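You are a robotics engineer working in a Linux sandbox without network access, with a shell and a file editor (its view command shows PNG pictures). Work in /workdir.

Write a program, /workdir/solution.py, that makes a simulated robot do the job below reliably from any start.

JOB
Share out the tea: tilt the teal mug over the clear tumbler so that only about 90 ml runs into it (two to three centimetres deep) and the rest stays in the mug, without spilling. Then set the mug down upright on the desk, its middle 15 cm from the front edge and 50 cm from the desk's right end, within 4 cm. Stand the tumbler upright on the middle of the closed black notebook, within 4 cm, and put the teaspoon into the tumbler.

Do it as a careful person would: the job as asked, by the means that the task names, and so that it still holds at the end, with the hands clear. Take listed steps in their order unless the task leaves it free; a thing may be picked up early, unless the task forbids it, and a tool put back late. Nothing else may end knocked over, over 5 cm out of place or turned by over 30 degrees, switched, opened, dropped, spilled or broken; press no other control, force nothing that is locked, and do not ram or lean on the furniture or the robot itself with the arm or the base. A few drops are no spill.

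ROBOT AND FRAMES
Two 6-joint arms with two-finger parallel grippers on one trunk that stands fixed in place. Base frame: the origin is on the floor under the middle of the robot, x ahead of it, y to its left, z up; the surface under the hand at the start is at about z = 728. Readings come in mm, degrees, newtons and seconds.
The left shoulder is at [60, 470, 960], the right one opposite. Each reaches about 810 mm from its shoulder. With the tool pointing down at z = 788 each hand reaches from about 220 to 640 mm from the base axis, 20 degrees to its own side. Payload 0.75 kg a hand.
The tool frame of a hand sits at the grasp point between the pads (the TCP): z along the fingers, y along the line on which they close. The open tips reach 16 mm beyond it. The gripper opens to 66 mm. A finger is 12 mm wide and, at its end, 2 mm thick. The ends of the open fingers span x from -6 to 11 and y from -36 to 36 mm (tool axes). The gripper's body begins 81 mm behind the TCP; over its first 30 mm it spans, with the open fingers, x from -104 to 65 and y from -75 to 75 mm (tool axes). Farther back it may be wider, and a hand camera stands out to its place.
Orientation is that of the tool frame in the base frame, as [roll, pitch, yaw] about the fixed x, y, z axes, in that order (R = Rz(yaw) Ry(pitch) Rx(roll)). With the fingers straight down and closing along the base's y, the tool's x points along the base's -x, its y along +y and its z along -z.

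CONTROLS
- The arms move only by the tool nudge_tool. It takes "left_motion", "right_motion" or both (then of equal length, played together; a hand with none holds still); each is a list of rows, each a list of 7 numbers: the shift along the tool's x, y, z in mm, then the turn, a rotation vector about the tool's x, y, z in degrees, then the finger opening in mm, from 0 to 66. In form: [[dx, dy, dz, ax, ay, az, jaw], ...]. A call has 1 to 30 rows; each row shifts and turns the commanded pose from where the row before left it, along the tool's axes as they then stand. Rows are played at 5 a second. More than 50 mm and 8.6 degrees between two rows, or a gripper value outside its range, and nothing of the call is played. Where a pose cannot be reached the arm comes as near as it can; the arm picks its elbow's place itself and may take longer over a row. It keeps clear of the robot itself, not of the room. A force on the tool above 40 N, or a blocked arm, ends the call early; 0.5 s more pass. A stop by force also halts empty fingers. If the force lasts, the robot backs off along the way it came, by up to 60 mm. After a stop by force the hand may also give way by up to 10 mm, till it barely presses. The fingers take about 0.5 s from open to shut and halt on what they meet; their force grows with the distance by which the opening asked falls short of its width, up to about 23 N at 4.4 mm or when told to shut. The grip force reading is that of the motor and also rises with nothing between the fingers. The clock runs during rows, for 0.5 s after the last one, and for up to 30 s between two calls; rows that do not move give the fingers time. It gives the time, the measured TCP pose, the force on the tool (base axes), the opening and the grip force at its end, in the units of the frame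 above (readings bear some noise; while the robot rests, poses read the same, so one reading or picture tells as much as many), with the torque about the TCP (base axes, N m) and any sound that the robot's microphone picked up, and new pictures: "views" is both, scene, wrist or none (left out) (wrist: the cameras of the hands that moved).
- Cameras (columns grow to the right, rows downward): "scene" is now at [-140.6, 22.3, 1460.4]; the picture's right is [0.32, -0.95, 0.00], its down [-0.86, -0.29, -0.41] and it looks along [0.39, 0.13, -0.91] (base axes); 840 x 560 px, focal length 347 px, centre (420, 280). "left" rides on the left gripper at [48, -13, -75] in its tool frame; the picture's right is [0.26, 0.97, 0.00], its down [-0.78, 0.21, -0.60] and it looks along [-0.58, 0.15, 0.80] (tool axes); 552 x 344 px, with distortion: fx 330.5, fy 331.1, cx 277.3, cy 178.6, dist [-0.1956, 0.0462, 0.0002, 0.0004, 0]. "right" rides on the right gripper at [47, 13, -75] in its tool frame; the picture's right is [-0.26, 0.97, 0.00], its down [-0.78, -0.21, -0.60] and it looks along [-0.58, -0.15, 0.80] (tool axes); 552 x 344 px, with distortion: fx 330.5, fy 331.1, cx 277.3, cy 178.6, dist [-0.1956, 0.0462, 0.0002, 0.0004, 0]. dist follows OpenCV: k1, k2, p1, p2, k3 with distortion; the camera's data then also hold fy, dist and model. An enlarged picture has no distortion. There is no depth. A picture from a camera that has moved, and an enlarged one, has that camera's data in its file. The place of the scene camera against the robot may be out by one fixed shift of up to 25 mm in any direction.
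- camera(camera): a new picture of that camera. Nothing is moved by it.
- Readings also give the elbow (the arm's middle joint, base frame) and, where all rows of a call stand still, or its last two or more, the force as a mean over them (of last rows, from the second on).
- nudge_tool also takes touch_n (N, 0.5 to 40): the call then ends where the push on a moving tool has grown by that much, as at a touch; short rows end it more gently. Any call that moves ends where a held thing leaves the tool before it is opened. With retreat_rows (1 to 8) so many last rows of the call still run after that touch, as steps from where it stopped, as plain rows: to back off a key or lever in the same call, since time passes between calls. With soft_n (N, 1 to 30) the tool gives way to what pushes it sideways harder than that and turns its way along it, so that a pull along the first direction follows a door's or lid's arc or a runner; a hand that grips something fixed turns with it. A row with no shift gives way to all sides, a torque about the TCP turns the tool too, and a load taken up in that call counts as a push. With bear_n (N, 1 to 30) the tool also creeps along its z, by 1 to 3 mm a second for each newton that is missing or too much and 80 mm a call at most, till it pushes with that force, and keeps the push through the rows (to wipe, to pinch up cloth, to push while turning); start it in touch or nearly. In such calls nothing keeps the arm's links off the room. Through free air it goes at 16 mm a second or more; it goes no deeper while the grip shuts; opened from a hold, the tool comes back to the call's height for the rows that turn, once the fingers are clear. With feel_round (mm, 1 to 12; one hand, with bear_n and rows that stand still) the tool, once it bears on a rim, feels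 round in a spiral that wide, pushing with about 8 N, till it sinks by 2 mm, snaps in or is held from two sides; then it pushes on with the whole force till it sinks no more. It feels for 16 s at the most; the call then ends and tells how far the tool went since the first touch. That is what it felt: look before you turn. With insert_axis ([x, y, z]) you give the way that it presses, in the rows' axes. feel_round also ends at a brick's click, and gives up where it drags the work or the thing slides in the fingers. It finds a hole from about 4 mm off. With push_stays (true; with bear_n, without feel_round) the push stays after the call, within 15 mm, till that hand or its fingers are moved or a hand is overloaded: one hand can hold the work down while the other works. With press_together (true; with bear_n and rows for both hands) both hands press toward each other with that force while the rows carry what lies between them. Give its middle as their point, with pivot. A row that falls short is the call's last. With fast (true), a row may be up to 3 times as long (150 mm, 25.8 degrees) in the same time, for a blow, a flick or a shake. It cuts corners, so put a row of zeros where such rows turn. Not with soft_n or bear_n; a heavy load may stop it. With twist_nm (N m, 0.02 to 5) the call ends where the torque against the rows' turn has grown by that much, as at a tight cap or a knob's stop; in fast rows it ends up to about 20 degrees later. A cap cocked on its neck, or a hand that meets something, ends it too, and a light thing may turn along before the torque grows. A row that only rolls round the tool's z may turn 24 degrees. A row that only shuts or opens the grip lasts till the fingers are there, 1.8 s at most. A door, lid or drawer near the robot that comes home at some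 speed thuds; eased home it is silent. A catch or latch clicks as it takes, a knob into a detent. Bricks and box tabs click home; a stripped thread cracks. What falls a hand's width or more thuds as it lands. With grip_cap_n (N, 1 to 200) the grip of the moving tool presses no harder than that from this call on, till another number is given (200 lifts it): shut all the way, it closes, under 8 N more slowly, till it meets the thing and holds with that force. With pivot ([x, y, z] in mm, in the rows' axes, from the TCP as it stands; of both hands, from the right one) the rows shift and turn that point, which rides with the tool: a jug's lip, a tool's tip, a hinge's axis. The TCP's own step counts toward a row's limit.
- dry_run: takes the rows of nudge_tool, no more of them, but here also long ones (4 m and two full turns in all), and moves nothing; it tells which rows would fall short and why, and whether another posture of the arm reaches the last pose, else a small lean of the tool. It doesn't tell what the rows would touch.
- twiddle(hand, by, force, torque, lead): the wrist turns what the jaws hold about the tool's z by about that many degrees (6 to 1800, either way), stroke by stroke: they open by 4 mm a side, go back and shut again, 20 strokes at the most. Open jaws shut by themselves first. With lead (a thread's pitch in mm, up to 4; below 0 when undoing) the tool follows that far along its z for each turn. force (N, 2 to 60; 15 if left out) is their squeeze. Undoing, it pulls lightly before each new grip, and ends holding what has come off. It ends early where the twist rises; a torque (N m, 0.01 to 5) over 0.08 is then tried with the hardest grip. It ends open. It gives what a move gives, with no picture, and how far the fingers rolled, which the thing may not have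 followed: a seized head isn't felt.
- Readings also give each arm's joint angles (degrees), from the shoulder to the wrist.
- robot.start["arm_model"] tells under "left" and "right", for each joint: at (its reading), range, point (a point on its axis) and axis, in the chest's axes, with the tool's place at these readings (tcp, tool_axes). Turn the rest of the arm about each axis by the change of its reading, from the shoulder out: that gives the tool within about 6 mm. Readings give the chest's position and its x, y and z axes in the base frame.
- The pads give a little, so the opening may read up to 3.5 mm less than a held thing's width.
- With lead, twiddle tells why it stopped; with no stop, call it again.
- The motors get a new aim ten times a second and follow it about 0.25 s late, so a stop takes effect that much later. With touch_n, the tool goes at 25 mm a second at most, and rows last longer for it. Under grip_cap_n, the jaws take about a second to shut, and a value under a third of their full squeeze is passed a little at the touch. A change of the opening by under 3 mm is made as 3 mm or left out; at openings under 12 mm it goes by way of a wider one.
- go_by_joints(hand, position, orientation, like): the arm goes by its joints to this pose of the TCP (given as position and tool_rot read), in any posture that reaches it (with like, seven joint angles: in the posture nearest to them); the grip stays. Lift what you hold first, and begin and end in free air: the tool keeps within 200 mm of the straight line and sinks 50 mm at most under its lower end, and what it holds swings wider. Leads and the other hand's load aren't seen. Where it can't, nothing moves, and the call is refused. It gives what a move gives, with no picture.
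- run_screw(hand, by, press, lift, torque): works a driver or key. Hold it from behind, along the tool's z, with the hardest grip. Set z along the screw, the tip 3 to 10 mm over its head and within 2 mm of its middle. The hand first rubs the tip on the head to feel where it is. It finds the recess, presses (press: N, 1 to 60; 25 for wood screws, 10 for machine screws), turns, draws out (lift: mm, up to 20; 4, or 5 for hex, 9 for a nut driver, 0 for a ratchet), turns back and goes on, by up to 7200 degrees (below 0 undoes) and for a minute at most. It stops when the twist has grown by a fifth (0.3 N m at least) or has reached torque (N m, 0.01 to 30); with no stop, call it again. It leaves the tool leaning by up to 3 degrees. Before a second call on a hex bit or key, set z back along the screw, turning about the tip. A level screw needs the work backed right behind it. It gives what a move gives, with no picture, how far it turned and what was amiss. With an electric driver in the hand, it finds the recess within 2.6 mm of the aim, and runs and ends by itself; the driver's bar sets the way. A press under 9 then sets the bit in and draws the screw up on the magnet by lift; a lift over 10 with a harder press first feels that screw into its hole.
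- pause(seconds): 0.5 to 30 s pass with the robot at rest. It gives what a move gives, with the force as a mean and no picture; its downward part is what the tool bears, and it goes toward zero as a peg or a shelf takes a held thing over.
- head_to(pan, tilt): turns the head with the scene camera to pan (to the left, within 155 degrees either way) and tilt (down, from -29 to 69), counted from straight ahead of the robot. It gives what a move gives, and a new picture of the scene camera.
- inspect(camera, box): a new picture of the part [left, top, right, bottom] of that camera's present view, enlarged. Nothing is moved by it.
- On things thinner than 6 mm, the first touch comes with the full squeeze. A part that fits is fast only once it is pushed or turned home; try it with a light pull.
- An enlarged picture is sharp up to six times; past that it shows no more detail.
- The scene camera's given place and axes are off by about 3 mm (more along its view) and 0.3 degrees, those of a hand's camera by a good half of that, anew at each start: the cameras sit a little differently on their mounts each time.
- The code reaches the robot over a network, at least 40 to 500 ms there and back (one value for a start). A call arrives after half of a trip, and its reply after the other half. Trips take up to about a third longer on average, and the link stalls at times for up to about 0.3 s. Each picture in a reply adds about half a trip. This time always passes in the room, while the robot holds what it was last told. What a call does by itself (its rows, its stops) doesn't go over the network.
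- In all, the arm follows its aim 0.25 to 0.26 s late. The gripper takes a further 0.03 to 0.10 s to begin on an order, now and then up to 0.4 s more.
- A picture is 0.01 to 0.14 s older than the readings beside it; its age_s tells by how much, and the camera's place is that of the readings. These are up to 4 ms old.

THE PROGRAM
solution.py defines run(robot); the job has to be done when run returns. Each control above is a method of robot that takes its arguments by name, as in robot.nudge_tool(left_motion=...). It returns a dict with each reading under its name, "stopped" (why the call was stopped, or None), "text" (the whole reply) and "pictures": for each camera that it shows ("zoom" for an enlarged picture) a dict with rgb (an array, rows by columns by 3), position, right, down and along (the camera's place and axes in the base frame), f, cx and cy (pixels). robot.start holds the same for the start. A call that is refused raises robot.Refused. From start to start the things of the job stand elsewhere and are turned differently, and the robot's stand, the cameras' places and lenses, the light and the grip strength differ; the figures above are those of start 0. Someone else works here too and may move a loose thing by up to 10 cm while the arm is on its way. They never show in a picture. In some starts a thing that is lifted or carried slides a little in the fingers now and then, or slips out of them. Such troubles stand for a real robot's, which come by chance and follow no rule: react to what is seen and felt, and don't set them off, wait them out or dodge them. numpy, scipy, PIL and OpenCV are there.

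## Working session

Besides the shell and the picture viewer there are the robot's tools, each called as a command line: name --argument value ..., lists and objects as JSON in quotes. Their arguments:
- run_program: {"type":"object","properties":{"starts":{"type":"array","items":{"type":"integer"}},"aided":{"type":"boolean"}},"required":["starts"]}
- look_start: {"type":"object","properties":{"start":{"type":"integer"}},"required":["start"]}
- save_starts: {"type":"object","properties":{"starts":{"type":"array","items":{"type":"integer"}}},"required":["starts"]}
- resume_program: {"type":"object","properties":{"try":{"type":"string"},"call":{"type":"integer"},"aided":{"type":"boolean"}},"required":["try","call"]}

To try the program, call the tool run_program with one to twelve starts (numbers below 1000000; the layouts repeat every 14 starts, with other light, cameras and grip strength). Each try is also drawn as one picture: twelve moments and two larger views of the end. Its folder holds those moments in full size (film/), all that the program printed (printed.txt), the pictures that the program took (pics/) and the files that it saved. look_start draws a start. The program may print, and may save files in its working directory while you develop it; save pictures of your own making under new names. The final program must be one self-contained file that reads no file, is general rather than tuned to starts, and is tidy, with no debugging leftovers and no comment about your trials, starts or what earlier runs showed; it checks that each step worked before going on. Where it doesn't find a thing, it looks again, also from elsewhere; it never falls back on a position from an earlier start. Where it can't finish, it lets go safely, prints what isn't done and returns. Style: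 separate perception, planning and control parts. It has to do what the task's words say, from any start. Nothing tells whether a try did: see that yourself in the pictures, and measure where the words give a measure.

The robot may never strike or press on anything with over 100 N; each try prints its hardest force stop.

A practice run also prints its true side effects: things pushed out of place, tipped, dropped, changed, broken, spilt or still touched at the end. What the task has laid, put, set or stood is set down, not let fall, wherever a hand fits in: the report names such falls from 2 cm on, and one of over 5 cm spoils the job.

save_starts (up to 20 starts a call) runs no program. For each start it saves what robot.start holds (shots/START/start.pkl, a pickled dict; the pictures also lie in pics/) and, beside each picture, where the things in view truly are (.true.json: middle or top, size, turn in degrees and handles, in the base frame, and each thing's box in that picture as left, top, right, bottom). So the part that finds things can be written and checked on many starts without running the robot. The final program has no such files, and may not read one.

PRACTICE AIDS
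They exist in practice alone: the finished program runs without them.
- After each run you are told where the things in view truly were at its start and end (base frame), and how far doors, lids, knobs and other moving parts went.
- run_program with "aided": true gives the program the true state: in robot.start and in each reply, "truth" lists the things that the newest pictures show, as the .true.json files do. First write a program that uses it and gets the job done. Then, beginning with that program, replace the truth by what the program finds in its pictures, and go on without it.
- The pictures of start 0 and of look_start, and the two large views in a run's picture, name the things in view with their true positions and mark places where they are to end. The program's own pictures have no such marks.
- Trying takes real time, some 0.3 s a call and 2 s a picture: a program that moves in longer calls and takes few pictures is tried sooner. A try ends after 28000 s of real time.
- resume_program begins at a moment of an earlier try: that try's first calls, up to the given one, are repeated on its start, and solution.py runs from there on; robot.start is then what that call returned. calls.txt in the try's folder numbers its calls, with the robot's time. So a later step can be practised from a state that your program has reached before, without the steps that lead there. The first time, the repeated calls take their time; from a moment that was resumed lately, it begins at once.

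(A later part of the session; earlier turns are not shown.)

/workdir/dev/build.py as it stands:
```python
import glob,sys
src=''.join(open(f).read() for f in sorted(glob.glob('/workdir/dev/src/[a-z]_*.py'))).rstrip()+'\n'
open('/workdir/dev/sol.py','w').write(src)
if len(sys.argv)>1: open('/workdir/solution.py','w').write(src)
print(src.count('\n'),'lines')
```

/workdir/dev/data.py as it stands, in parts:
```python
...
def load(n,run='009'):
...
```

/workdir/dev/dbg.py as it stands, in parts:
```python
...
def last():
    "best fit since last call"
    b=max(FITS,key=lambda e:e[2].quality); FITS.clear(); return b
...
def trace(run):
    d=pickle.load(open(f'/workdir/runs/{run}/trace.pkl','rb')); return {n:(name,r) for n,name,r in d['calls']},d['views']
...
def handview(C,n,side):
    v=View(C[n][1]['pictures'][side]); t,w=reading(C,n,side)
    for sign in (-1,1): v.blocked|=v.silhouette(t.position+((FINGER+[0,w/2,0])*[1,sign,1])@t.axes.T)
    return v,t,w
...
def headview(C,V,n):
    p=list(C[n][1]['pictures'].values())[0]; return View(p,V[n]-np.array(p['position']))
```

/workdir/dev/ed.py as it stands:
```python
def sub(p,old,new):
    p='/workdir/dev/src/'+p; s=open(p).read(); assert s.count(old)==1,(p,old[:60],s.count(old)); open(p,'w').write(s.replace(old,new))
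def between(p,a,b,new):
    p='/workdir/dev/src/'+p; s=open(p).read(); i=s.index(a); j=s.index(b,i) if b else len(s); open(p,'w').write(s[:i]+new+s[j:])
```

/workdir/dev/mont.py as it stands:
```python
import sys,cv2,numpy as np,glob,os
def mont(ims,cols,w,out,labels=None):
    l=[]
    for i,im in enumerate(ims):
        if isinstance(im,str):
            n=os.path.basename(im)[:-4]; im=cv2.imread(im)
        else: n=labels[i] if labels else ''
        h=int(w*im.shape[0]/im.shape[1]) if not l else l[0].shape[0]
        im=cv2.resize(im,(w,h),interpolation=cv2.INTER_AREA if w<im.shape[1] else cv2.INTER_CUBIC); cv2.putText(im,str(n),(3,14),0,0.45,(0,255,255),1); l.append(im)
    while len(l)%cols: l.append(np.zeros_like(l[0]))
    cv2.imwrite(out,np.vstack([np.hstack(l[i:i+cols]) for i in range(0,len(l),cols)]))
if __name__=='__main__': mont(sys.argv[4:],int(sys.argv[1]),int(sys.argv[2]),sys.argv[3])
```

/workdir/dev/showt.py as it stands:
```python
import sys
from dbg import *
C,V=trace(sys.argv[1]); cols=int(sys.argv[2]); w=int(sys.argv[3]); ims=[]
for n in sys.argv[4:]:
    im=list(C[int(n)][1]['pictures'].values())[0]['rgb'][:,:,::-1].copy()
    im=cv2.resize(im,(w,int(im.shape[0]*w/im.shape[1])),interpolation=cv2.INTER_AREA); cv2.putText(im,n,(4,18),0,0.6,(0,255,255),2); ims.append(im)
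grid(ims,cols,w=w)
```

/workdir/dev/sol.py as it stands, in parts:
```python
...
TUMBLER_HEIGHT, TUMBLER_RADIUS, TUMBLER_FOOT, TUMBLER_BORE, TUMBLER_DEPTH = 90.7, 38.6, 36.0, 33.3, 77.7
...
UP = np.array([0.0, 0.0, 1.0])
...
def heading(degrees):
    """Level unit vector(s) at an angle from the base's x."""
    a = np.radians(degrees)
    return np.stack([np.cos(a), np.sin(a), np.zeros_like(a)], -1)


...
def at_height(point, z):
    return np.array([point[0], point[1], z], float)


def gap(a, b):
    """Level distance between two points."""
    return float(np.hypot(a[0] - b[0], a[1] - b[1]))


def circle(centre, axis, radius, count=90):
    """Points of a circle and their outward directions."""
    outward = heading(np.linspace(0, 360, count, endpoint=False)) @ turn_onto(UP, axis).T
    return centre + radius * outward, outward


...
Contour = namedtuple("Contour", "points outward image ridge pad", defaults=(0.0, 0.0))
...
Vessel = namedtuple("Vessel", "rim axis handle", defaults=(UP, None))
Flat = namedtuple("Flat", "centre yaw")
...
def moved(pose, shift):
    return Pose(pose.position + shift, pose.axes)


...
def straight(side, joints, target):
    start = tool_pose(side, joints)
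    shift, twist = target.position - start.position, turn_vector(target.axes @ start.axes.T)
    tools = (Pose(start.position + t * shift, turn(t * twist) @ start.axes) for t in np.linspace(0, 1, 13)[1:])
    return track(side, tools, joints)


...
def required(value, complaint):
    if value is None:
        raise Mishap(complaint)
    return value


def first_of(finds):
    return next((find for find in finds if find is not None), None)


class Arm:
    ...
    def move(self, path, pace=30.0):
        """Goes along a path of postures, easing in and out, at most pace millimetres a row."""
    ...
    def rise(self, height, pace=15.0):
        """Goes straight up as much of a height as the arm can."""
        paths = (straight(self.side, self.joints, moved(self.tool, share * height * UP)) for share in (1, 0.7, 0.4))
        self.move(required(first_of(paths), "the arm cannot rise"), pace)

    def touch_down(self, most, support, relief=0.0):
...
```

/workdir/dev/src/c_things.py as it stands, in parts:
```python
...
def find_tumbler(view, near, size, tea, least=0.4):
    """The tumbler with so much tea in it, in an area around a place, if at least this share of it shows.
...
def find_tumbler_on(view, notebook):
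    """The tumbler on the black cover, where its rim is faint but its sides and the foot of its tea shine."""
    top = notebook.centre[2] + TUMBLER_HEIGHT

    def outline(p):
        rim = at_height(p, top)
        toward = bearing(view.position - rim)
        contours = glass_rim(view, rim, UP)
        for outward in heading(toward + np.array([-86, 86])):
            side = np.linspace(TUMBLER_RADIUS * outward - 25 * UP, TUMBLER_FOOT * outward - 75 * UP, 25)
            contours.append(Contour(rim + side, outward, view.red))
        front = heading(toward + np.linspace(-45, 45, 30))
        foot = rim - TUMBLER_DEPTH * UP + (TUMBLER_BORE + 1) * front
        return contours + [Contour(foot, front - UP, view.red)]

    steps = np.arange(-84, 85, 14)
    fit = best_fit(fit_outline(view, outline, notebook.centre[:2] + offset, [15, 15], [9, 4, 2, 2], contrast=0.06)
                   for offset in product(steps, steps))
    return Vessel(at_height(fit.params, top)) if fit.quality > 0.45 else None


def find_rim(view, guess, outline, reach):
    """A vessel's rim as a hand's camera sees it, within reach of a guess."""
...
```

```bash
cd /workdir/runs; tail -50 044_start135/log.txt | head -28 | cut -c1-150; grep -n -B12 'MISHAP in take_vessel' 044_start110/log.txt | cut -c1-150; grep -h 'find_rim' 044_start110/log.txt 044_start40014/log.txt | sed 's/.*q=//' | cut -c1-4 | tr '\n' ' '; grep -h 'find_tumbler:' 044_start110/log.txt 044_start40014/log.txt | cut -c1-100
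```

```text
  [86] r n=2 at [573.3 -61.7 853.4] err [ 0.1 -0.1  3.3] w=7.4 f=2.9 t=159
  [87] r n=2 at [573.6 -61.6 853. ] err [ 0.4 -0.   4.9] w=7.4 f=2.7 t=160
  [88] r n=2 at [573.6 -61.4 850.5] err [0.4 0.2 4.4] w=7.4 f=2.8 t=161
  [89] r n=2 at [574.1 -61.2 848. ] err [0.9 0.4 3.9] w=7.4 f=3.0 t=162
  [90] r n=2 at [574.2 -61.3 847. ] err [1.  0.3 4.9] w=7.4 f=3.0 t=163
  [91] r n=2 at [574.4 -61.1 845.4] err [1.2 0.5 5.3] w=7.4 f=2.5 t=164
  [92] r n=2 at [574.6 -61.  844. ] err [1.4 0.6 5.9] w=7.4 f=3.2 t=165
  [93] r n=2 at [573.7 -61.8 837.6] err [ 0.5 -0.2  1.5] w=7.4 f=-1.4 t=166
  [94] r n=2 at [574.  -61.6 837.2] err [ 0.8 -0.   3.1] w=7.4 f=0.6 t=168
  [95] r n=2 at [574.6 -61.3 836.9] err [1.4 0.3 4.8] w=7.4 f=2.1 t=169
  [96] r n=2 at [574.5 -61.5 834.4] err [1.3 0.1 4.3] w=7.4 f=1.3 t=170
  [97] r n=2 at [574.9 -61.2 832.9] err [1.7 0.4 4.8] w=7.4 f=2.8 t=171
  [98] r n=2 at [574.3 -61.5 830.3] err [1.1 0.1 4.2] w=7.4 f=1.2 t=172
  [99] r n=2 at [574.7 -61.6 829.3] err [ 1.5 -0.   5.2] w=7.4 f=1.0 t=173
  [100] r n=2 at [574.6 -61.4 827.3] err [1.4 0.2 5.2] w=7.4 f=2.3 t=174
  [101] r n=2 at [574.5 -61.8 825.6] err [ 1.3 -0.2  5.5] w=7.4 f=2.8 t=175
  [102] r n=2 at [574.3 -61.8 823. ] err [ 1.1 -0.2  4.9] w=7.4 f=2.5 t=176
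  [103] r n=2 at [573.9 -62.2 819.9] err [ 0.7 -0.6  3.8] w=7.4 f=0.9 t=177
  [104] r n=2 at [574.3 -62.1 817.8] err [ 1.1 -0.5  3.7] w=7.4 f=2.1 t=178
  [105] r n=2 at [574.2 -62.2 816.5] err [ 1.  -0.6  4.4] w=7.4 f=3.2 t=180
  [106] r n=2 at [574.7 -61.9 816.5] err [ 1.5 -0.3  6.4] w=7.0 f=4.1 t=181
  [107] r n=2 at [575.6 -61.  816.5] err [2.4 0.6 8.4] w=7.0 f=5.4 t=182
  [108] r n=2 at [575.8 -61.1 816.3] err [ 2.6  0.5 10.2] w=7.0 f=5.5 t=183
  [109] r n=2 at [576.  -61.2 816.1] err [ 2.8  0.4 12. ] w=7.0 f=5.7 t=184
  [110] r n=2 at [576.6 -61.  815.8] err [ 3.4  0.6 13.7] w=7.0 f=7.7 t=185
  [111] r n=2 at [577.1 -60.8 818.3] err [0.1 0.6 3.4] w=7.0 f=-6.9 t=186
  [112] r n=3 at [578.9 -59.2 819.9] err [1.9 2.2 5. ] w=40.3 f=-3.1 t=188
  [113] r n=8 at [578.2 -60.4 881.8] err [-0.7 -1.2  2.4] w=40.3 f=-9.3 t=190
145-  [115] l n=5 at [296.5 156.6 918. ] err [-0.4 -0.9  0. ] w=39.8 f=-7.9 t=220
146-  [116] l n=26 at [360.  358.7 996.6] err [-1.9  1.6  1. ] w=39.8 f=-2.3 t=226
147-  [117] l n=26 at [ 292.1  520.  1049.7] err [-0.5  0.6  0.6] w=39.8 f=5.2 t=232
148-  [118] find_notebook: [319.4 186.9 741. ] yaw 164 q=0.83 m=0.84 pic=118
149-  [122] find_tumbler: None q=0.30 pic=122
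150-  [123] find_tumbler_on: rim[301.9 118.8 831.7] tilt 0.0@0 hNone q=0.46 pic=123
151-recover [123] mug[358.0, -225.0, 775.0]/-173.0/0 tum[303.0, 118.0, 787.0]/137.0/0 not[323.0, 187.0, 734.0]/74.0/0 tea[269.0, 402.0, 735.0]/129.0/0
152-  [124] find_notebook: [319.4 186.9 741. ] yaw 164 q=0.83 m=0.84 pic=124
153-take_vessel [124] mug[358.0, -225.0, 775.0]/-173.0/0 tum[303.0, 118.0, 787.0]/137.0/0 not[323.0, 187.0, 734.0]/74.0/0 tea[269.0, 402.0, 735.0]/129
154-  choose tumbler 10 left face 0 lean -0
155-  [125] l n=28 at [335.7 119.  882.6] err [-2.6 -2.3 -4.1] w=39.8 f=1.4 t=247
156-  [126] find_rim: None q=0.45 pic=126
157:MISHAP in take_vessel the rim is not where it was
0.88 0.84 0.81 0.83 0.87 0.83 0.82 0.45 0.47 0.55 0.55 0.64 0.61 0.65 0.73 0.81 0.83 0.84 0.81 0.81 0.81 0.81 0.80 0.55 0.57 0.64 0.86 0.97 0.99 0.94 0.94 0.91 0.91 0.59 0.58 0.69 0.87 0.85 0.75 0.86 0.86 0.68 0.69 0.70 0.79 0.81 0.67 0.65 0.83 0.79 0.82 0.80 0.80 0.79 0.78 0.79 0.79 0.87 0.85 0.72   [17] find_tumbler: rim[378.8  16.6 818.7] tilt 0.0@-25 hNone q=0.98 pic=17
  [18] find_tumbler: rim[378.6  16.6 818.7] tilt 0.0@-144 hNone q=0.93 pic=18
  [34] find_tumbler: rim[378.7  16.7 818.7] tilt 0.0@-137 hNone q=0.93 pic=34
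  [43] find_tumbler: rim[378.4  16.9 818.7] tilt 0.0@-63 hNone q=0.63 pic=43
  [73] find_tumbler: rim[377.7  16.7 818.7] tilt 0.0@-179 hNone q=0.87 pic=73
  [122] find_tumbler: None q=0.30 pic=122
  [133] find_tumbler: None q=0.30 pic=133
  [181] find_tumbler: rim[301.7  72.  824.5] tilt 13.2@-112 hNone q=0.77 pic=181
  [228] find_tumbler: None q=0.25 pic=228
  [274] find_tumbler: None q=0.26 pic=274
  [278] find_tumbler: rim[360.  296.6 825.1] tilt 15.9@72 hNone q=0.79 pic=278
  [323] find_tumbler: None q=0.27 pic=323
  [327] find_tumbler: rim[359.1 298.1 825. ] tilt 15.4@72 hNone q=0.81 pic=327
  [368] find_tumbler: rim[293.9  74.4 824.5] tilt 13.2@-113 hNone q=0.76 pic=368
  [418] find_tumbler: rim[287.5  77.2 824.6] tilt 13.5@-112 hNone q=0.73 pic=418
  [17] find_tumbler: rim[307.4 -40.2 818.7] tilt 0.0@-144 hNone q=1.00 pic=17
  [18] find_tumbler: rim[307.6 -40.  818.7] tilt 0.0@-171 hNone q=0.98 pic=18
  [33] find_tumbler: rim[307.3 -40.  818.7] tilt 0.0@-116 hNone q=0.70 pic=33
  [43] find_tumbler: rim[307.2 -39.9 818.7] tilt 0.0@-104 hNone q=0.62 pic=43
  [73] find_tumbler: rim[306.6 -40.  818.7] tilt 0.0@171 hNone q=0.96 pic=73
  [122] find_tumbler: None q=0.24 pic=122
  [173] find_tumbler: None q=0.32 pic=173
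  [177] find_tumbler: rim[362.2  24.3 825.3] tilt 17.6@-103 hNone q=0.78 pic=177
  [233] find_tumbler: rim[359.1  17.5 824.4] tilt 12.7@-103 hNone q=0.79 pic=233
  [286] find_tumbler: None q=0.28 pic=286
  [333] find_tumbler: None q=0.28 pic=333
  [336] find_tumbler: rim[243.4 161.5 825.4] tilt 18.0@171 hNone q=0.64 pic=336
  [371] find_tumbler: None q=0.28 pic=371
  [419] find_tumbler: None q=0.29 pic=419
  [422] find_tumbler: rim[405.  249.2 824.9] tilt 15.0@78 hNone q=0.84 pic=422
  [472] find_tumbler: None q=0.28 pic=472
  [475] find_tumbler: rim[400.6 255.8 824.5] tilt 13.2@70 hNone q=0.87 pic=475
  [520] find_tumbler: None q=0.29 pic=520
  [524] find_tumbler: rim[369.   23.9 825.5] tilt 18.8@-102 hNone q=0.75 pic=524
  [579] find_tumbler: rim[357.2  17.8 824.4] tilt 12.7@-103 hNone q=0.79 pic=579
```

```bash
cd /workdir/dev; grep find_rim ../runs/044_start110/log.txt | sed -n 7,14p; grep find_rim ../runs/044_start40014/log.txt | sed -n 7,22p;  python showt.py 044_start110 3 552 126 137 140 143 123 181
```

```text
  [81] find_rim: rim[384.1  21.2 816.5] tilt 1.7@40 hNone q=0.82 pic=81
  [126] find_rim: None q=0.45 pic=126
  [137] find_rim: rim[305.2 123.7 831.4] tilt 4.1@-57 hNone q=0.47 pic=137
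  [139] find_rim: rim[307.  121.6 831.8] tilt 2.2@37 hNone q=0.55 pic=139
  [141] find_rim: rim[309.4 120.2 835.8] tilt 1.7@-59 hNone q=0.55 pic=141
  [186] find_rim: rim[302.4  76.1 820.8] tilt 14.9@-94 hNone q=0.64 pic=186
  [188] find_rim: rim[306.7  74.9 827.1] tilt 12.1@-98 hNone q=0.61 pic=188
  [190] find_rim: rim[306.5  73.6 823.4] tilt 13.1@-79 hNone q=0.65 pic=190
  [81] find_rim: rim[299.8 -48.1 823.5] tilt 10.1@67 hNone q=0.91 pic=81
  [127] find_rim: rim[359.9  58.5 833. ] tilt 7.7@79 hNone q=0.59 pic=127
  [129] find_rim: rim[362.1  60.9 832.5] tilt 9.8@47 hNone q=0.58 pic=129
  [131] find_rim: rim[363.   63.7 835.6] tilt 5.5@41 hNone q=0.69 pic=131
  [182] find_rim: rim[356.7  13.7 832.4] tilt 12.1@-90 hNone q=0.87 pic=182
  [184] find_rim: rim[356.5  15.3 830.3] tilt 11.0@-91 hNone q=0.85 pic=184
  [186] find_rim: rim[356.8  17.8 828.9] tilt 9.6@-108 hNone q=0.75 pic=186
  [238] find_rim: rim[353.2   6.6 831.1] tilt 7.0@-92 hNone q=0.86 pic=238
  [240] find_rim: rim[353.2   8.  829.2] tilt 6.4@-76 hNone q=0.86 pic=240
  [242] find_rim: rim[354.3  10.8 828.9] tilt 5.4@-95 hNone q=0.68 pic=242
  [290] find_rim: rim[285.1 139.3 834.1] tilt 7.2@34 hNone q=0.69 pic=290
  [292] find_rim: rim[284.5 141.7 833.2] tilt 5.2@6 hNone q=0.70 pic=292
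  [294] find_rim: rim[285.4 144.4 834.1] tilt 3.0@41 hNone q=0.79 pic=294
  [339] find_rim: rim[235.8 148.8 826.8] tilt 13.2@155 hNone q=0.81 pic=339
  [341] find_rim: rim[236.9 150.7 826.8] tilt 13.6@163 hNone q=0.67 pic=341
  [343] find_rim: rim[237.9 152.7 826.5] tilt 15.8@169 hNone q=0.65 pic=343Traceback (most recent call last):
  File "/workdir/dev/showt.py", line 5, in <module>
    im=list(C[int(n)][1]['pictures'].values())[0]['rgb'][:,:,::-1].copy()
       ~~~~~~~~~~~~~~~~~~~~~~~~~~~~~~~~~~~~~~~^^^
IndexError: list index out of range
```

View /tmp/a.png

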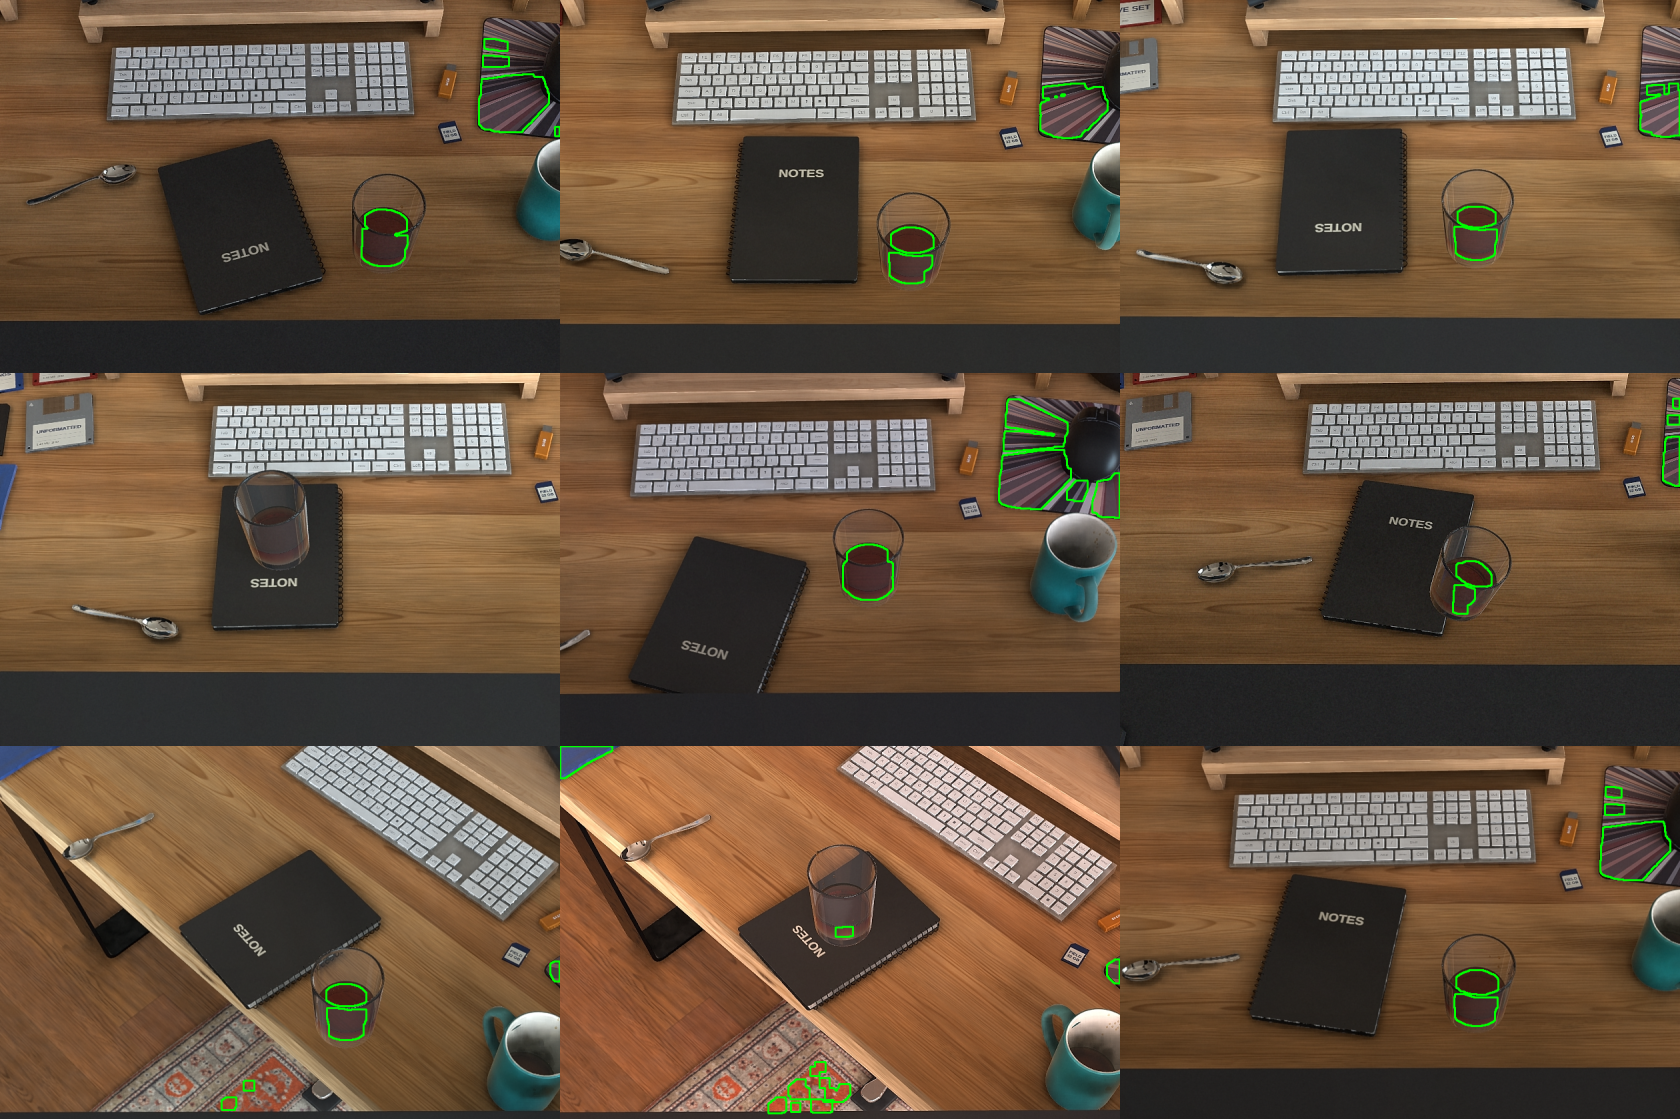

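```bash
cd /workdir/dev; python showt.py 044_start110 3 552 126 137 141 123 186 81
```

```text
(no output)
```

View /tmp/a.png

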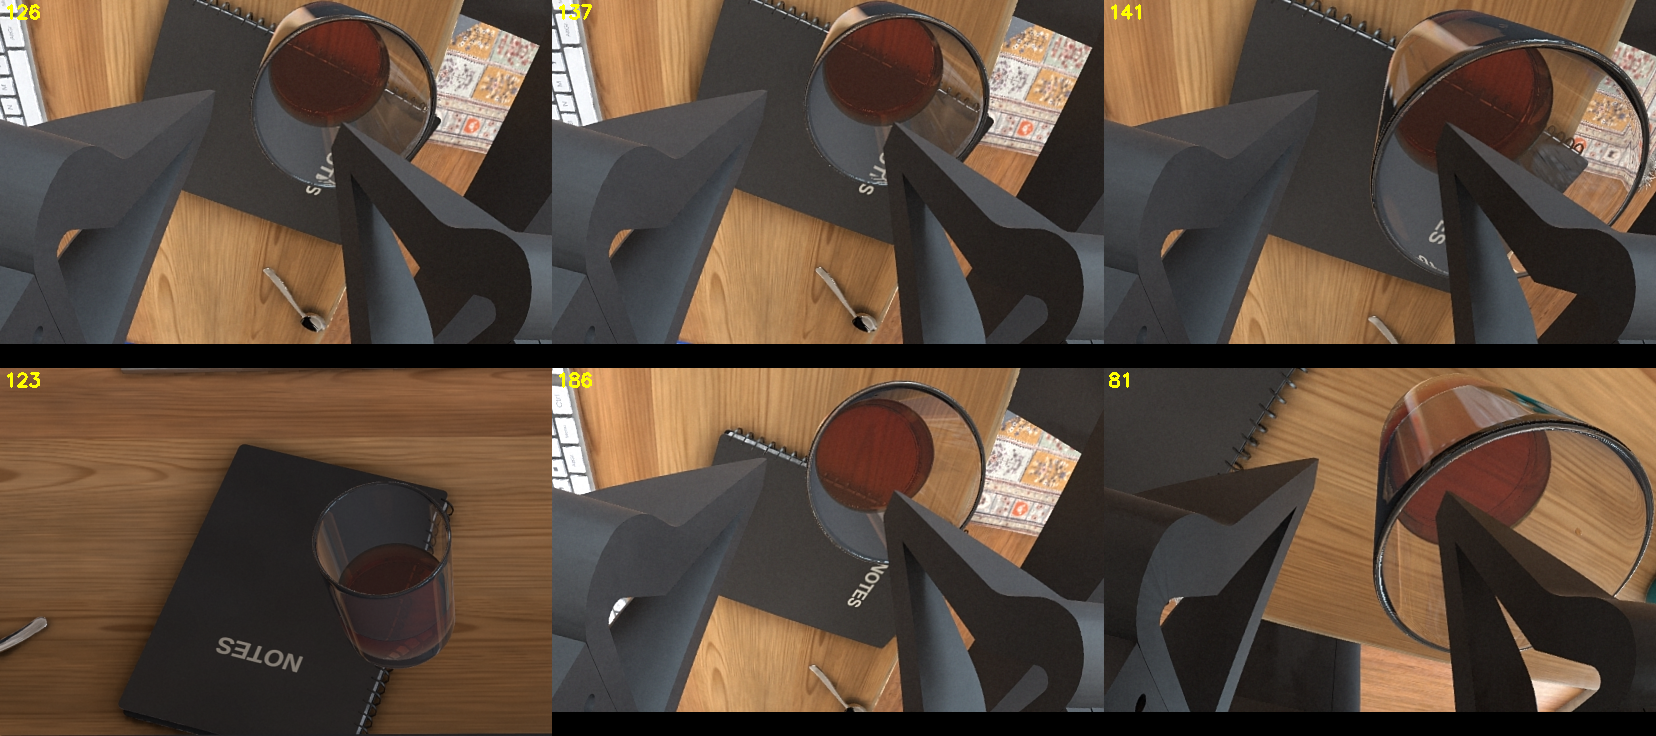

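```bash
cd /workdir/dev; cat > t82.py <<'EOF'
from dbg import *
import re,os,pickle
H=[];Z=[]
for tp in sorted(glob.glob('/workdir/runs/*/trace.pkl')):
    run=tp.split('/')[-2]
    if int(run[:3])<27: continue
    L=open(os.path.dirname(tp)+'/log.txt').read().split('\n')
    try: C,V=trace(run)
    except Exception as e: continue
    thing=None; nb=None; k=0; lastrim=None; seenon=0
    for i,l in enumerate(L):
        m=re.search(r'choose (\w+) \d+ (\w+)',l)
        if m: thing,side=m.groups(); k=0
        m=re.search(r'find_notebook: \[ *([-\d.]+) +([-\d.]+) +([-\d.]+) *\] yaw (-?\d+)',l)
        if m: nb=(np.array([float(x) for x in m.groups()[:3]]),float(m.group(4)))
        m=re.search(r'find_tumbler(_on)?: rim\[ *([-\d.]+) +([-\d.]+) +([-\d.]+)',l)
        if m: lastrim=np.array([float(x) for x in m.groups()[1:]])
        m=re.search(r'find_rim: (.*) q=([\d.]+) pic=(\d+)',l)
        if m and thing=='tumbler' and lastrim is not None:
            n=int(m.group(3)); k+=1
            if k in(1,3) and side in C[n][1].get('pictures',{}):
                v,t,w=handview(C,n,side)
                mm=re.search(r'rim\[ *([-\d.]+) +([-\d.]+) +([-\d.]+)',m.group(1))
                H.append((run,n,k,v,lastrim,None if not mm else np.array([float(x) for x in mm.groups()]),float(m.group(2))))
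        m=re.search(r'find_tumbler_on: (.*) q=([\d.]+) pic=(\d+)',l)
        if m and nb is not None:
            n=int(m.group(3)); pos=not m.group(1).startswith('None')
            seenon+=1
            if (seenon<=4 or run[:3]=='044') and 'zoom' in C[n][1].get('pictures',{}):
                Z.append((run,n,headview(C,V,n),nb,lastrim if pos else None,float(m.group(2))))
for e in H: e[3].rgb=e[3].rgb.astype(np.uint8)
for e in Z: e[2].rgb=e[2].rgb.astype(np.uint8)
pickle.dump((H,Z),open('/tmp/rims.pkl','wb'))
print(len(H),len(Z)); print(np.sort([h[-1] for h in H]).round(2).tolist()); print(np.sort([z[-1] for z in Z]).round(2).tolist())
EOF
python t82.py
```

```text
137 130
[0.45, 0.47, 0.55, 0.55, 0.57, 0.59, 0.64, 0.64, 0.65, 0.65, 0.66, 0.67, 0.67, 0.67, 0.68, 0.68, 0.68, 0.68, 0.69, 0.69, 0.69, 0.69, 0.69, 0.7, 0.7, 0.71, 0.71, 0.71, 0.71, 0.71, 0.71, 0.72, 0.72, 0.72, 0.72, 0.72, 0.72, 0.72, 0.72, 0.73, 0.73, 0.74, 0.74, 0.74, 0.75, 0.75, 0.75, 0.76, 0.77, 0.77, 0.77, 0.77, 0.78, 0.78, 0.78, 0.78, 0.78, 0.78, 0.79, 0.79, 0.79, 0.79, 0.79, 0.79, 0.79, 0.79, 0.8, 0.8, 0.8, 0.8, 0.81, 0.81, 0.81, 0.81, 0.81, 0.81, 0.81, 0.81, 0.82, 0.82, 0.82, 0.82, 0.82, 0.82, 0.82, 0.83, 0.83, 0.83, 0.83, 0.83, 0.83, 0.84, 0.84, 0.84, 0.84, 0.84, 0.85, 0.85, 0.85, 0.85, 0.86, 0.86, 0.86, 0.86, 0.86, 0.86, 0.86, 0.86, 0.87, 0.87, 0.87, 0.87, 0.87, 0.87, 0.87, 0.88, 0.88, 0.88, 0.89, 0.89, 0.89, 0.89, 0.89, 0.9, 0.91, 0.91, 0.91, 0.92, 0.92, 0.93, 0.94, 0.94, 0.95, 0.97, 0.97, 0.97, 0.98]
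[0.21, 0.21, 0.22, 0.22, 0.22, 0.23, 0.25, 0.25, 0.26, 0.26, 0.27, 0.29, 0.29, 0.31, 0.31, 0.46, 0.48, 0.58, 0.59, 0.61, 0.61, 0.61, 0.61, 0.62, 0.62, 0.62, 0.63, 0.63, 0.63, 0.63, 0.64, 0.64, 0.64, 0.64, 0.65, 0.65, 0.66, 0.66, 0.66, 0.66, 0.66, 0.66, 0.67, 0.67, 0.68, 0.68, 0.68, 0.68, 0.68, 0.68, 0.68, 0.69, 0.69, 0.69, 0.69, 0.69, 0.69, 0.69, 0.69, 0.69, 0.69, 0.69, 0.7, 0.7, 0.7, 0.7, 0.7, 0.7, 0.7, 0.7, 0.7, 0.71, 0.71, 0.71, 0.71, 0.71, 0.71, 0.71, 0.72, 0.72, 0.72, 0.72, 0.72, 0.72, 0.72, 0.72, 0.73, 0.73, 0.73, 0.73, 0.73, 0.73, 0.73, 0.74, 0.74, 0.74, 0.74, 0.74, 0.75, 0.75, 0.75, 0.75, 0.76, 0.76, 0.76, 0.76, 0.77, 0.77, 0.78, 0.78, 0.78, 0.79, 0.79, 0.79, 0.79, 0.79, 0.8, 0.81, 0.81, 0.81, 0.81, 0.81, 0.81, 0.81, 0.81, 0.82, 0.82, 0.82, 0.82, 0.83]
```

```bash
cd /workdir/dev; cat > t83.py <<'EOF'
from dbg import *
import sys
H,Z=pickle.load(open('/tmp/rims.pkl','rb'))
H=sorted(H,key=lambda h:h[-1]); H=H[:16]+H[16::10]
Z=sorted(Z,key=lambda h:h[-1]); Z=Z[:26]+Z[26::12]
for e in H: e[3].rgb=e[3].rgb.astype(np.float32)
for e in Z: e[2].rgb=e[2].rgb.astype(np.float32)
def make(size,gain):
    cache={}
    def gr(view,rim,axis):
        if id(view) not in cache:
            L=view.light; cache[id(view)]=L-gain*cv2.morphologyEx(L,cv2.MORPH_TOPHAT,np.ones((size,size))) if size else L
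        return [Contour(*circle(rim,axis,TUMBLER_RADIUS),cache[id(view)],ridge=2.0)]
    return gr
for size,gain in eval(sys.argv[1]):
    sol.glass_rim=gr=make(size,gain); P=[];N=[];D=[]
    for run,n,k,v,guess,res,q in H:
        g=guess if (k==1 or res is None) else res
        r=sol.find_rim(v,Vessel(g),gr,20 if k==1 else 0); f=last()[2]; P.append(f.quality)
        if res is not None: D.append(np.linalg.norm(g+f.params[:3]-res))
        if k==1:
            for a in (0,120,240):
                sol.find_rim(v,Vessel(g+65*heading(a)),gr,20); N.append(last()[2].quality)
    print(size,gain,'hand pos',np.round(P,2).tolist()); print('  neg',np.sort(N)[-8:].round(2).tolist(),'moved',np.sort(D)[-5:])
    P=[];N=[];D=[]
    for run,n,v,nb,res,q in Z:
        sol.find_tumbler_on(v,Flat(*nb)); f=last()[2]; (N if res is None else P).append(f.quality)
        if res is not None: D.append(gap(f.params,res))
    print('  head pos',np.round(P,2).tolist()); print('  neg',np.sort(N)[-8:].round(2).tolist(),'moved',np.sort(D)[-5:],flush=True)
EOF
(python t83.py "[(0,0),(5,2)]" > /tmp/o1 &  python t83.py "[(7,2),(5,3.5)]" > /tmp/o2; wait); cat /tmp/o1 /tmp/o2
```

```text
0 0 hand pos [0.45, 0.47, 0.55, 0.53, 0.67, 0.59, 0.58, 0.62, 0.61, 0.63, 0.61, 0.65, 0.68, 0.68, 0.71, 0.67, 0.65, 0.68, 0.68, 0.76, 0.8, 0.8, 0.82, 0.82, 0.88, 0.86, 0.83, 0.92, 0.98]
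  neg [0.29, 0.31, 0.31, 0.33, 0.37, 0.39, 0.39, 0.54] moved [1.7 1.9 3.1 4.1 5.3]
  head pos [0.46, 0.48, 0.58, 0.56, 0.62, 0.61, 0.61, 0.61, 0.62, 0.62, 0.62, 0.64, 0.66, 0.68, 0.7, 0.65, 0.74, 0.75, 0.78, 0.82]
  neg [0.25, 0.26, 0.26, 0.28, 0.28, 0.29, 0.31, 0.31] moved [0.1 0.1 0.1 0.1 0.9]
5 2 hand pos [0.56, 0.57, 0.7, 0.62, 0.91, 0.71, 0.62, 0.52, 0.64, 0.67, 0.8, 0.88, 0.66, 0.77, 0.83, 0.83, 0.78, 0.85, 0.91, 0.78, 0.85, 0.84, 0.81, 0.9, 0.82, 0.86, 0.86, 0.91, 0.8]
  neg [0.25, 0.29, 0.31, 0.31, 0.32, 0.36, 0.42, 0.66] moved [3.1 3.5 3.6 4.8 7.3]
  head pos [0.39, 0.39, 0.63, 0.54, 0.69, 0.64, 0.63, 0.62, 0.64, 0.64, 0.61, 0.59, 0.69, 0.75, 0.7, 0.58, 0.84, 0.78, 0.79, 0.79]
  neg [0.24, 0.26, 0.26, 0.28, 0.28, 0.28, 0.29, 0.29] moved [0.3 0.4 0.4 0.9 1.1]
7 2 hand pos [0.48, 0.51, 0.7, 0.64, 0.95, 0.72, 0.62, 0.5, 0.62, 0.68, 0.75, 0.88, 0.6, 0.72, 0.74, 0.82, 0.69, 0.75, 0.92, 0.78, 0.8, 0.81, 0.85, 0.93, 0.8, 0.8, 0.8, 0.85, 0.8]
  neg [0.27, 0.3, 0.33, 0.33, 0.35, 0.36, 0.39, 0.66] moved [3.2 3.2 3.4 4.2 5.9]
  head pos [0.37, 0.36, 0.62, 0.54, 0.69, 0.65, 0.61, 0.61, 0.65, 0.59, 0.61, 0.57, 0.67, 0.69, 0.71, 0.58, 0.74, 0.8, 0.87, 0.84]
  neg [0.23, 0.25, 0.26, 0.27, 0.28, 0.28, 0.28, 0.28] moved [0.5 0.8 0.9 2.2 2.3]
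5 3.5 hand pos [0.61, 0.63, 0.74, 0.72, 0.95, 0.85, 0.73, 0.62, 0.65, 0.76, 0.86, 0.94, 0.75, 0.83, 0.88, 0.94, 0.88, 0.74, 0.92, 0.82, 0.77, 0.83, 0.81, 0.9, 0.76, 0.91, 0.85, 0.89, 0.88]
  neg [0.33, 0.36, 0.36, 0.42, 0.42, 0.42, 0.42, 0.47] moved [3.4 3.6 3.8 4.4 6.8]
  head pos [0.41, 0.42, 0.63, 0.64, 0.69, 0.68, 0.69, 0.7, 0.66, 0.7, 0.63, 0.64, 0.68, 0.72, 0.75, 0.63, 0.78, 0.79, 0.79, 0.8]
  neg [0.28, 0.28, 0.29, 0.29, 0.29, 0.32, 0.34, 0.35] moved [0.7 0.7 0.8 2.3 2.4]
```

```bash
cd /workdir/dev; cat > /tmp/e1.py <<'EOF'
import sys; sys.path.insert(0,'/workdir/dev')
from ed import *
sub('c_things.py','return Vessel(at_height(fit.params, top)) if fit.quality > 0.45 else None','return Vessel(at_height(fit.params, top)) if fit.quality > 0.4 else None')
sub('e_arm.py','''        paths = (straight(self.side, self.joints, moved(self.tool, share * height * UP)) for share in (1, 0.7, 0.4))
        self.move(required(first_of(paths), "the arm cannot rise"), pace)
''','''        path = first_of(straight(self.side, self.joints, moved(self.tool, part * height * UP)) for part in (1, 0.7, 0.4))
        if path is not None:
            self.move(path, pace)
''')
EOF
python /tmp/e1.py; python build.py; awk 'length>120' sol.py; cd ../runs; for r in 02[0-9]_* 03[0-9]_*; do grep -H 'While' $r/printed.txt | sed 's/printed.txt://' | uniq | head -3; done | cut -c1-190 | sed 's/While //'; ls -d 02[0-9]_* 03[0-9]_* | wc -l
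```

```text
1783 lines
        path = first_of(straight(self.side, self.joints, moved(self.tool, part * height * UP)) for part in (1, 0.7, 0.4))
020_start11/setting down the mug: the tumbler is not to be found.
020_start13/setting down the mug: the tumbler is not to be found.
020_start4/standing the tumbler on the notebook: the rim has slid too far in the fingers.
020_start4/standing the tumbler on the notebook: a place is out of reach.
020_start4/putting the teaspoon into the tumbler: the left arm was stopped in row 1 (left hand): the force on the tool passed its limit at 40 N (the readings are from after the stop).
020_start6/sharing the tea: the tumbler is not where it was.
021_start19/putting the teaspoon into the tumbler: the teaspoon is not where it was.
021_start21/standing the tumbler on the notebook: the notebook is not to be found.
021_start21/standing the tumbler on the notebook: there is no way back.
022_start23/setting down the mug: the tumbler is not to be found.
022_start33/putting the teaspoon into the tumbler: the teaspoon is not where it was.
023_start102/sharing the tea: the tea in the mug is not to be seen.
023_start107/putting the teaspoon into the tumbler: the fingers closed to 2 mm on the teaspoon.
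023_start107/putting the teaspoon into the tumbler: no hand can move the teaspoon as it needs to.
023_start107/putting the teaspoon into the tumbler: the teaspoon is not to be found.
024_start107/putting the teaspoon into the tumbler: the fingers closed to 2 mm on the teaspoon.
024_start107/putting the teaspoon into the tumbler: no hand can move the teaspoon as it needs to.
027_start111/putting the teaspoon into the tumbler: the teaspoon is not where it was.
027_start113/sharing the tea: the right arm was stopped in row 13 (right hand): the held thing left the tool.
027_start113/putting the teaspoon into the tumbler: the left arm was stopped in row 9 (left hand): the held thing left the tool.
027_start118/putting the teaspoon into the tumbler: the left arm was stopped in row 7 (left hand): the held thing left the tool.
027_start119/putting the teaspoon into the tumbler: the teaspoon is not where it was.
028_start149/sharing the tea: the mug is not to be seen where the hand should have it.
030_start309/putting the teaspoon into the tumbler: the left arm was stopped in row 7 (left hand): the held thing left the tool.
030_start309/putting the teaspoon into the tumbler: the left arm was stopped in row 22 (left hand): the held thing left the tool.
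030_start309/putting the teaspoon into the tumbler: the left arm was stopped in row 7 (left hand): the held thing left the tool.
030_start311/standing the tumbler on the notebook: the left arm was stopped in row 4 (left hand): the held thing left the tool.
030_start311/standing the tumbler on the notebook: the tumbler is not to be found.
030_start313/putting the teaspoon into the tumbler: the left arm was stopped in row 2 (left hand): the force on the tool passed its limit at 40 N (the readings are from after the stop)
030_start314/sharing the tea: the right arm was stopped in row 13 (right hand): the held thing left the tool.
033_start316/putting the teaspoon into the tumbler: the left arm was stopped in row 9 (left hand): the held thing left the tool.
033_start321/putting the teaspoon into the tumbler: the teaspoon is not where it was.
035_start40007/standing the tumbler on the notebook: the right arm was stopped in row 12 (right hand): the held thing left the tool.
036_start40014/putting the teaspoon into the tumbler: the teaspoon is not to be seen in the hand.
036_start40014/putting the teaspoon into the tumbler: no hand can move the teaspoon as it needs to.
036_start40014/putting the teaspoon into the tumbler: the teaspoon is not where it was.
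039_start313/putting the teaspoon into the tumbler: the left arm was stopped in row 1 (left hand): the force on the tool passed its limit at 40 N (the readings are from after the stop)
039_start313/putting the teaspoon into the tumbler: the teaspoon is not to be seen in the hand.
039_start313/putting the teaspoon into the tumbler: the teaspoon is not to be found.
039_start40014/standing the tumbler on the notebook: the left arm was stopped in row 9 (left hand): the held thing left the tool.
039_start40014/standing the tumbler on the notebook: the tumbler is not to be found.
96
```

```bash
cd /workdir/dev; cat > /tmp/e1.py <<'EOF'
import sys; sys.path.insert(0,'/workdir/dev')
from ed import *
sub('e_arm.py','''        path = first_of(straight(self.side, self.joints, moved(self.tool, part * height * UP)) for part in (1, 0.7, 0.4))
''','''        tools = (moved(self.tool, share * height * UP) for share in (1, 0.7, 0.4))
        path = first_of(straight(self.side, self.joints, tool) for tool in tools)
''')
EOF
python /tmp/e1.py; python build.py x; awk 'length>120' sol.py; cp sol.py v29.py; rm -rf src_v29; cp -r src src_v29; python -c "print([(n,n%14) for n in range(50001,50015)])"
```

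```text
1784 lines
[(50001, 7), (50002, 8), (50003, 9), (50004, 10), (50005, 11), (50006, 12), (50007, 13), (50008, 0), (50009, 1), (50010, 2), (50011, 3), (50012, 4), (50013, 5), (50014, 6)]
```

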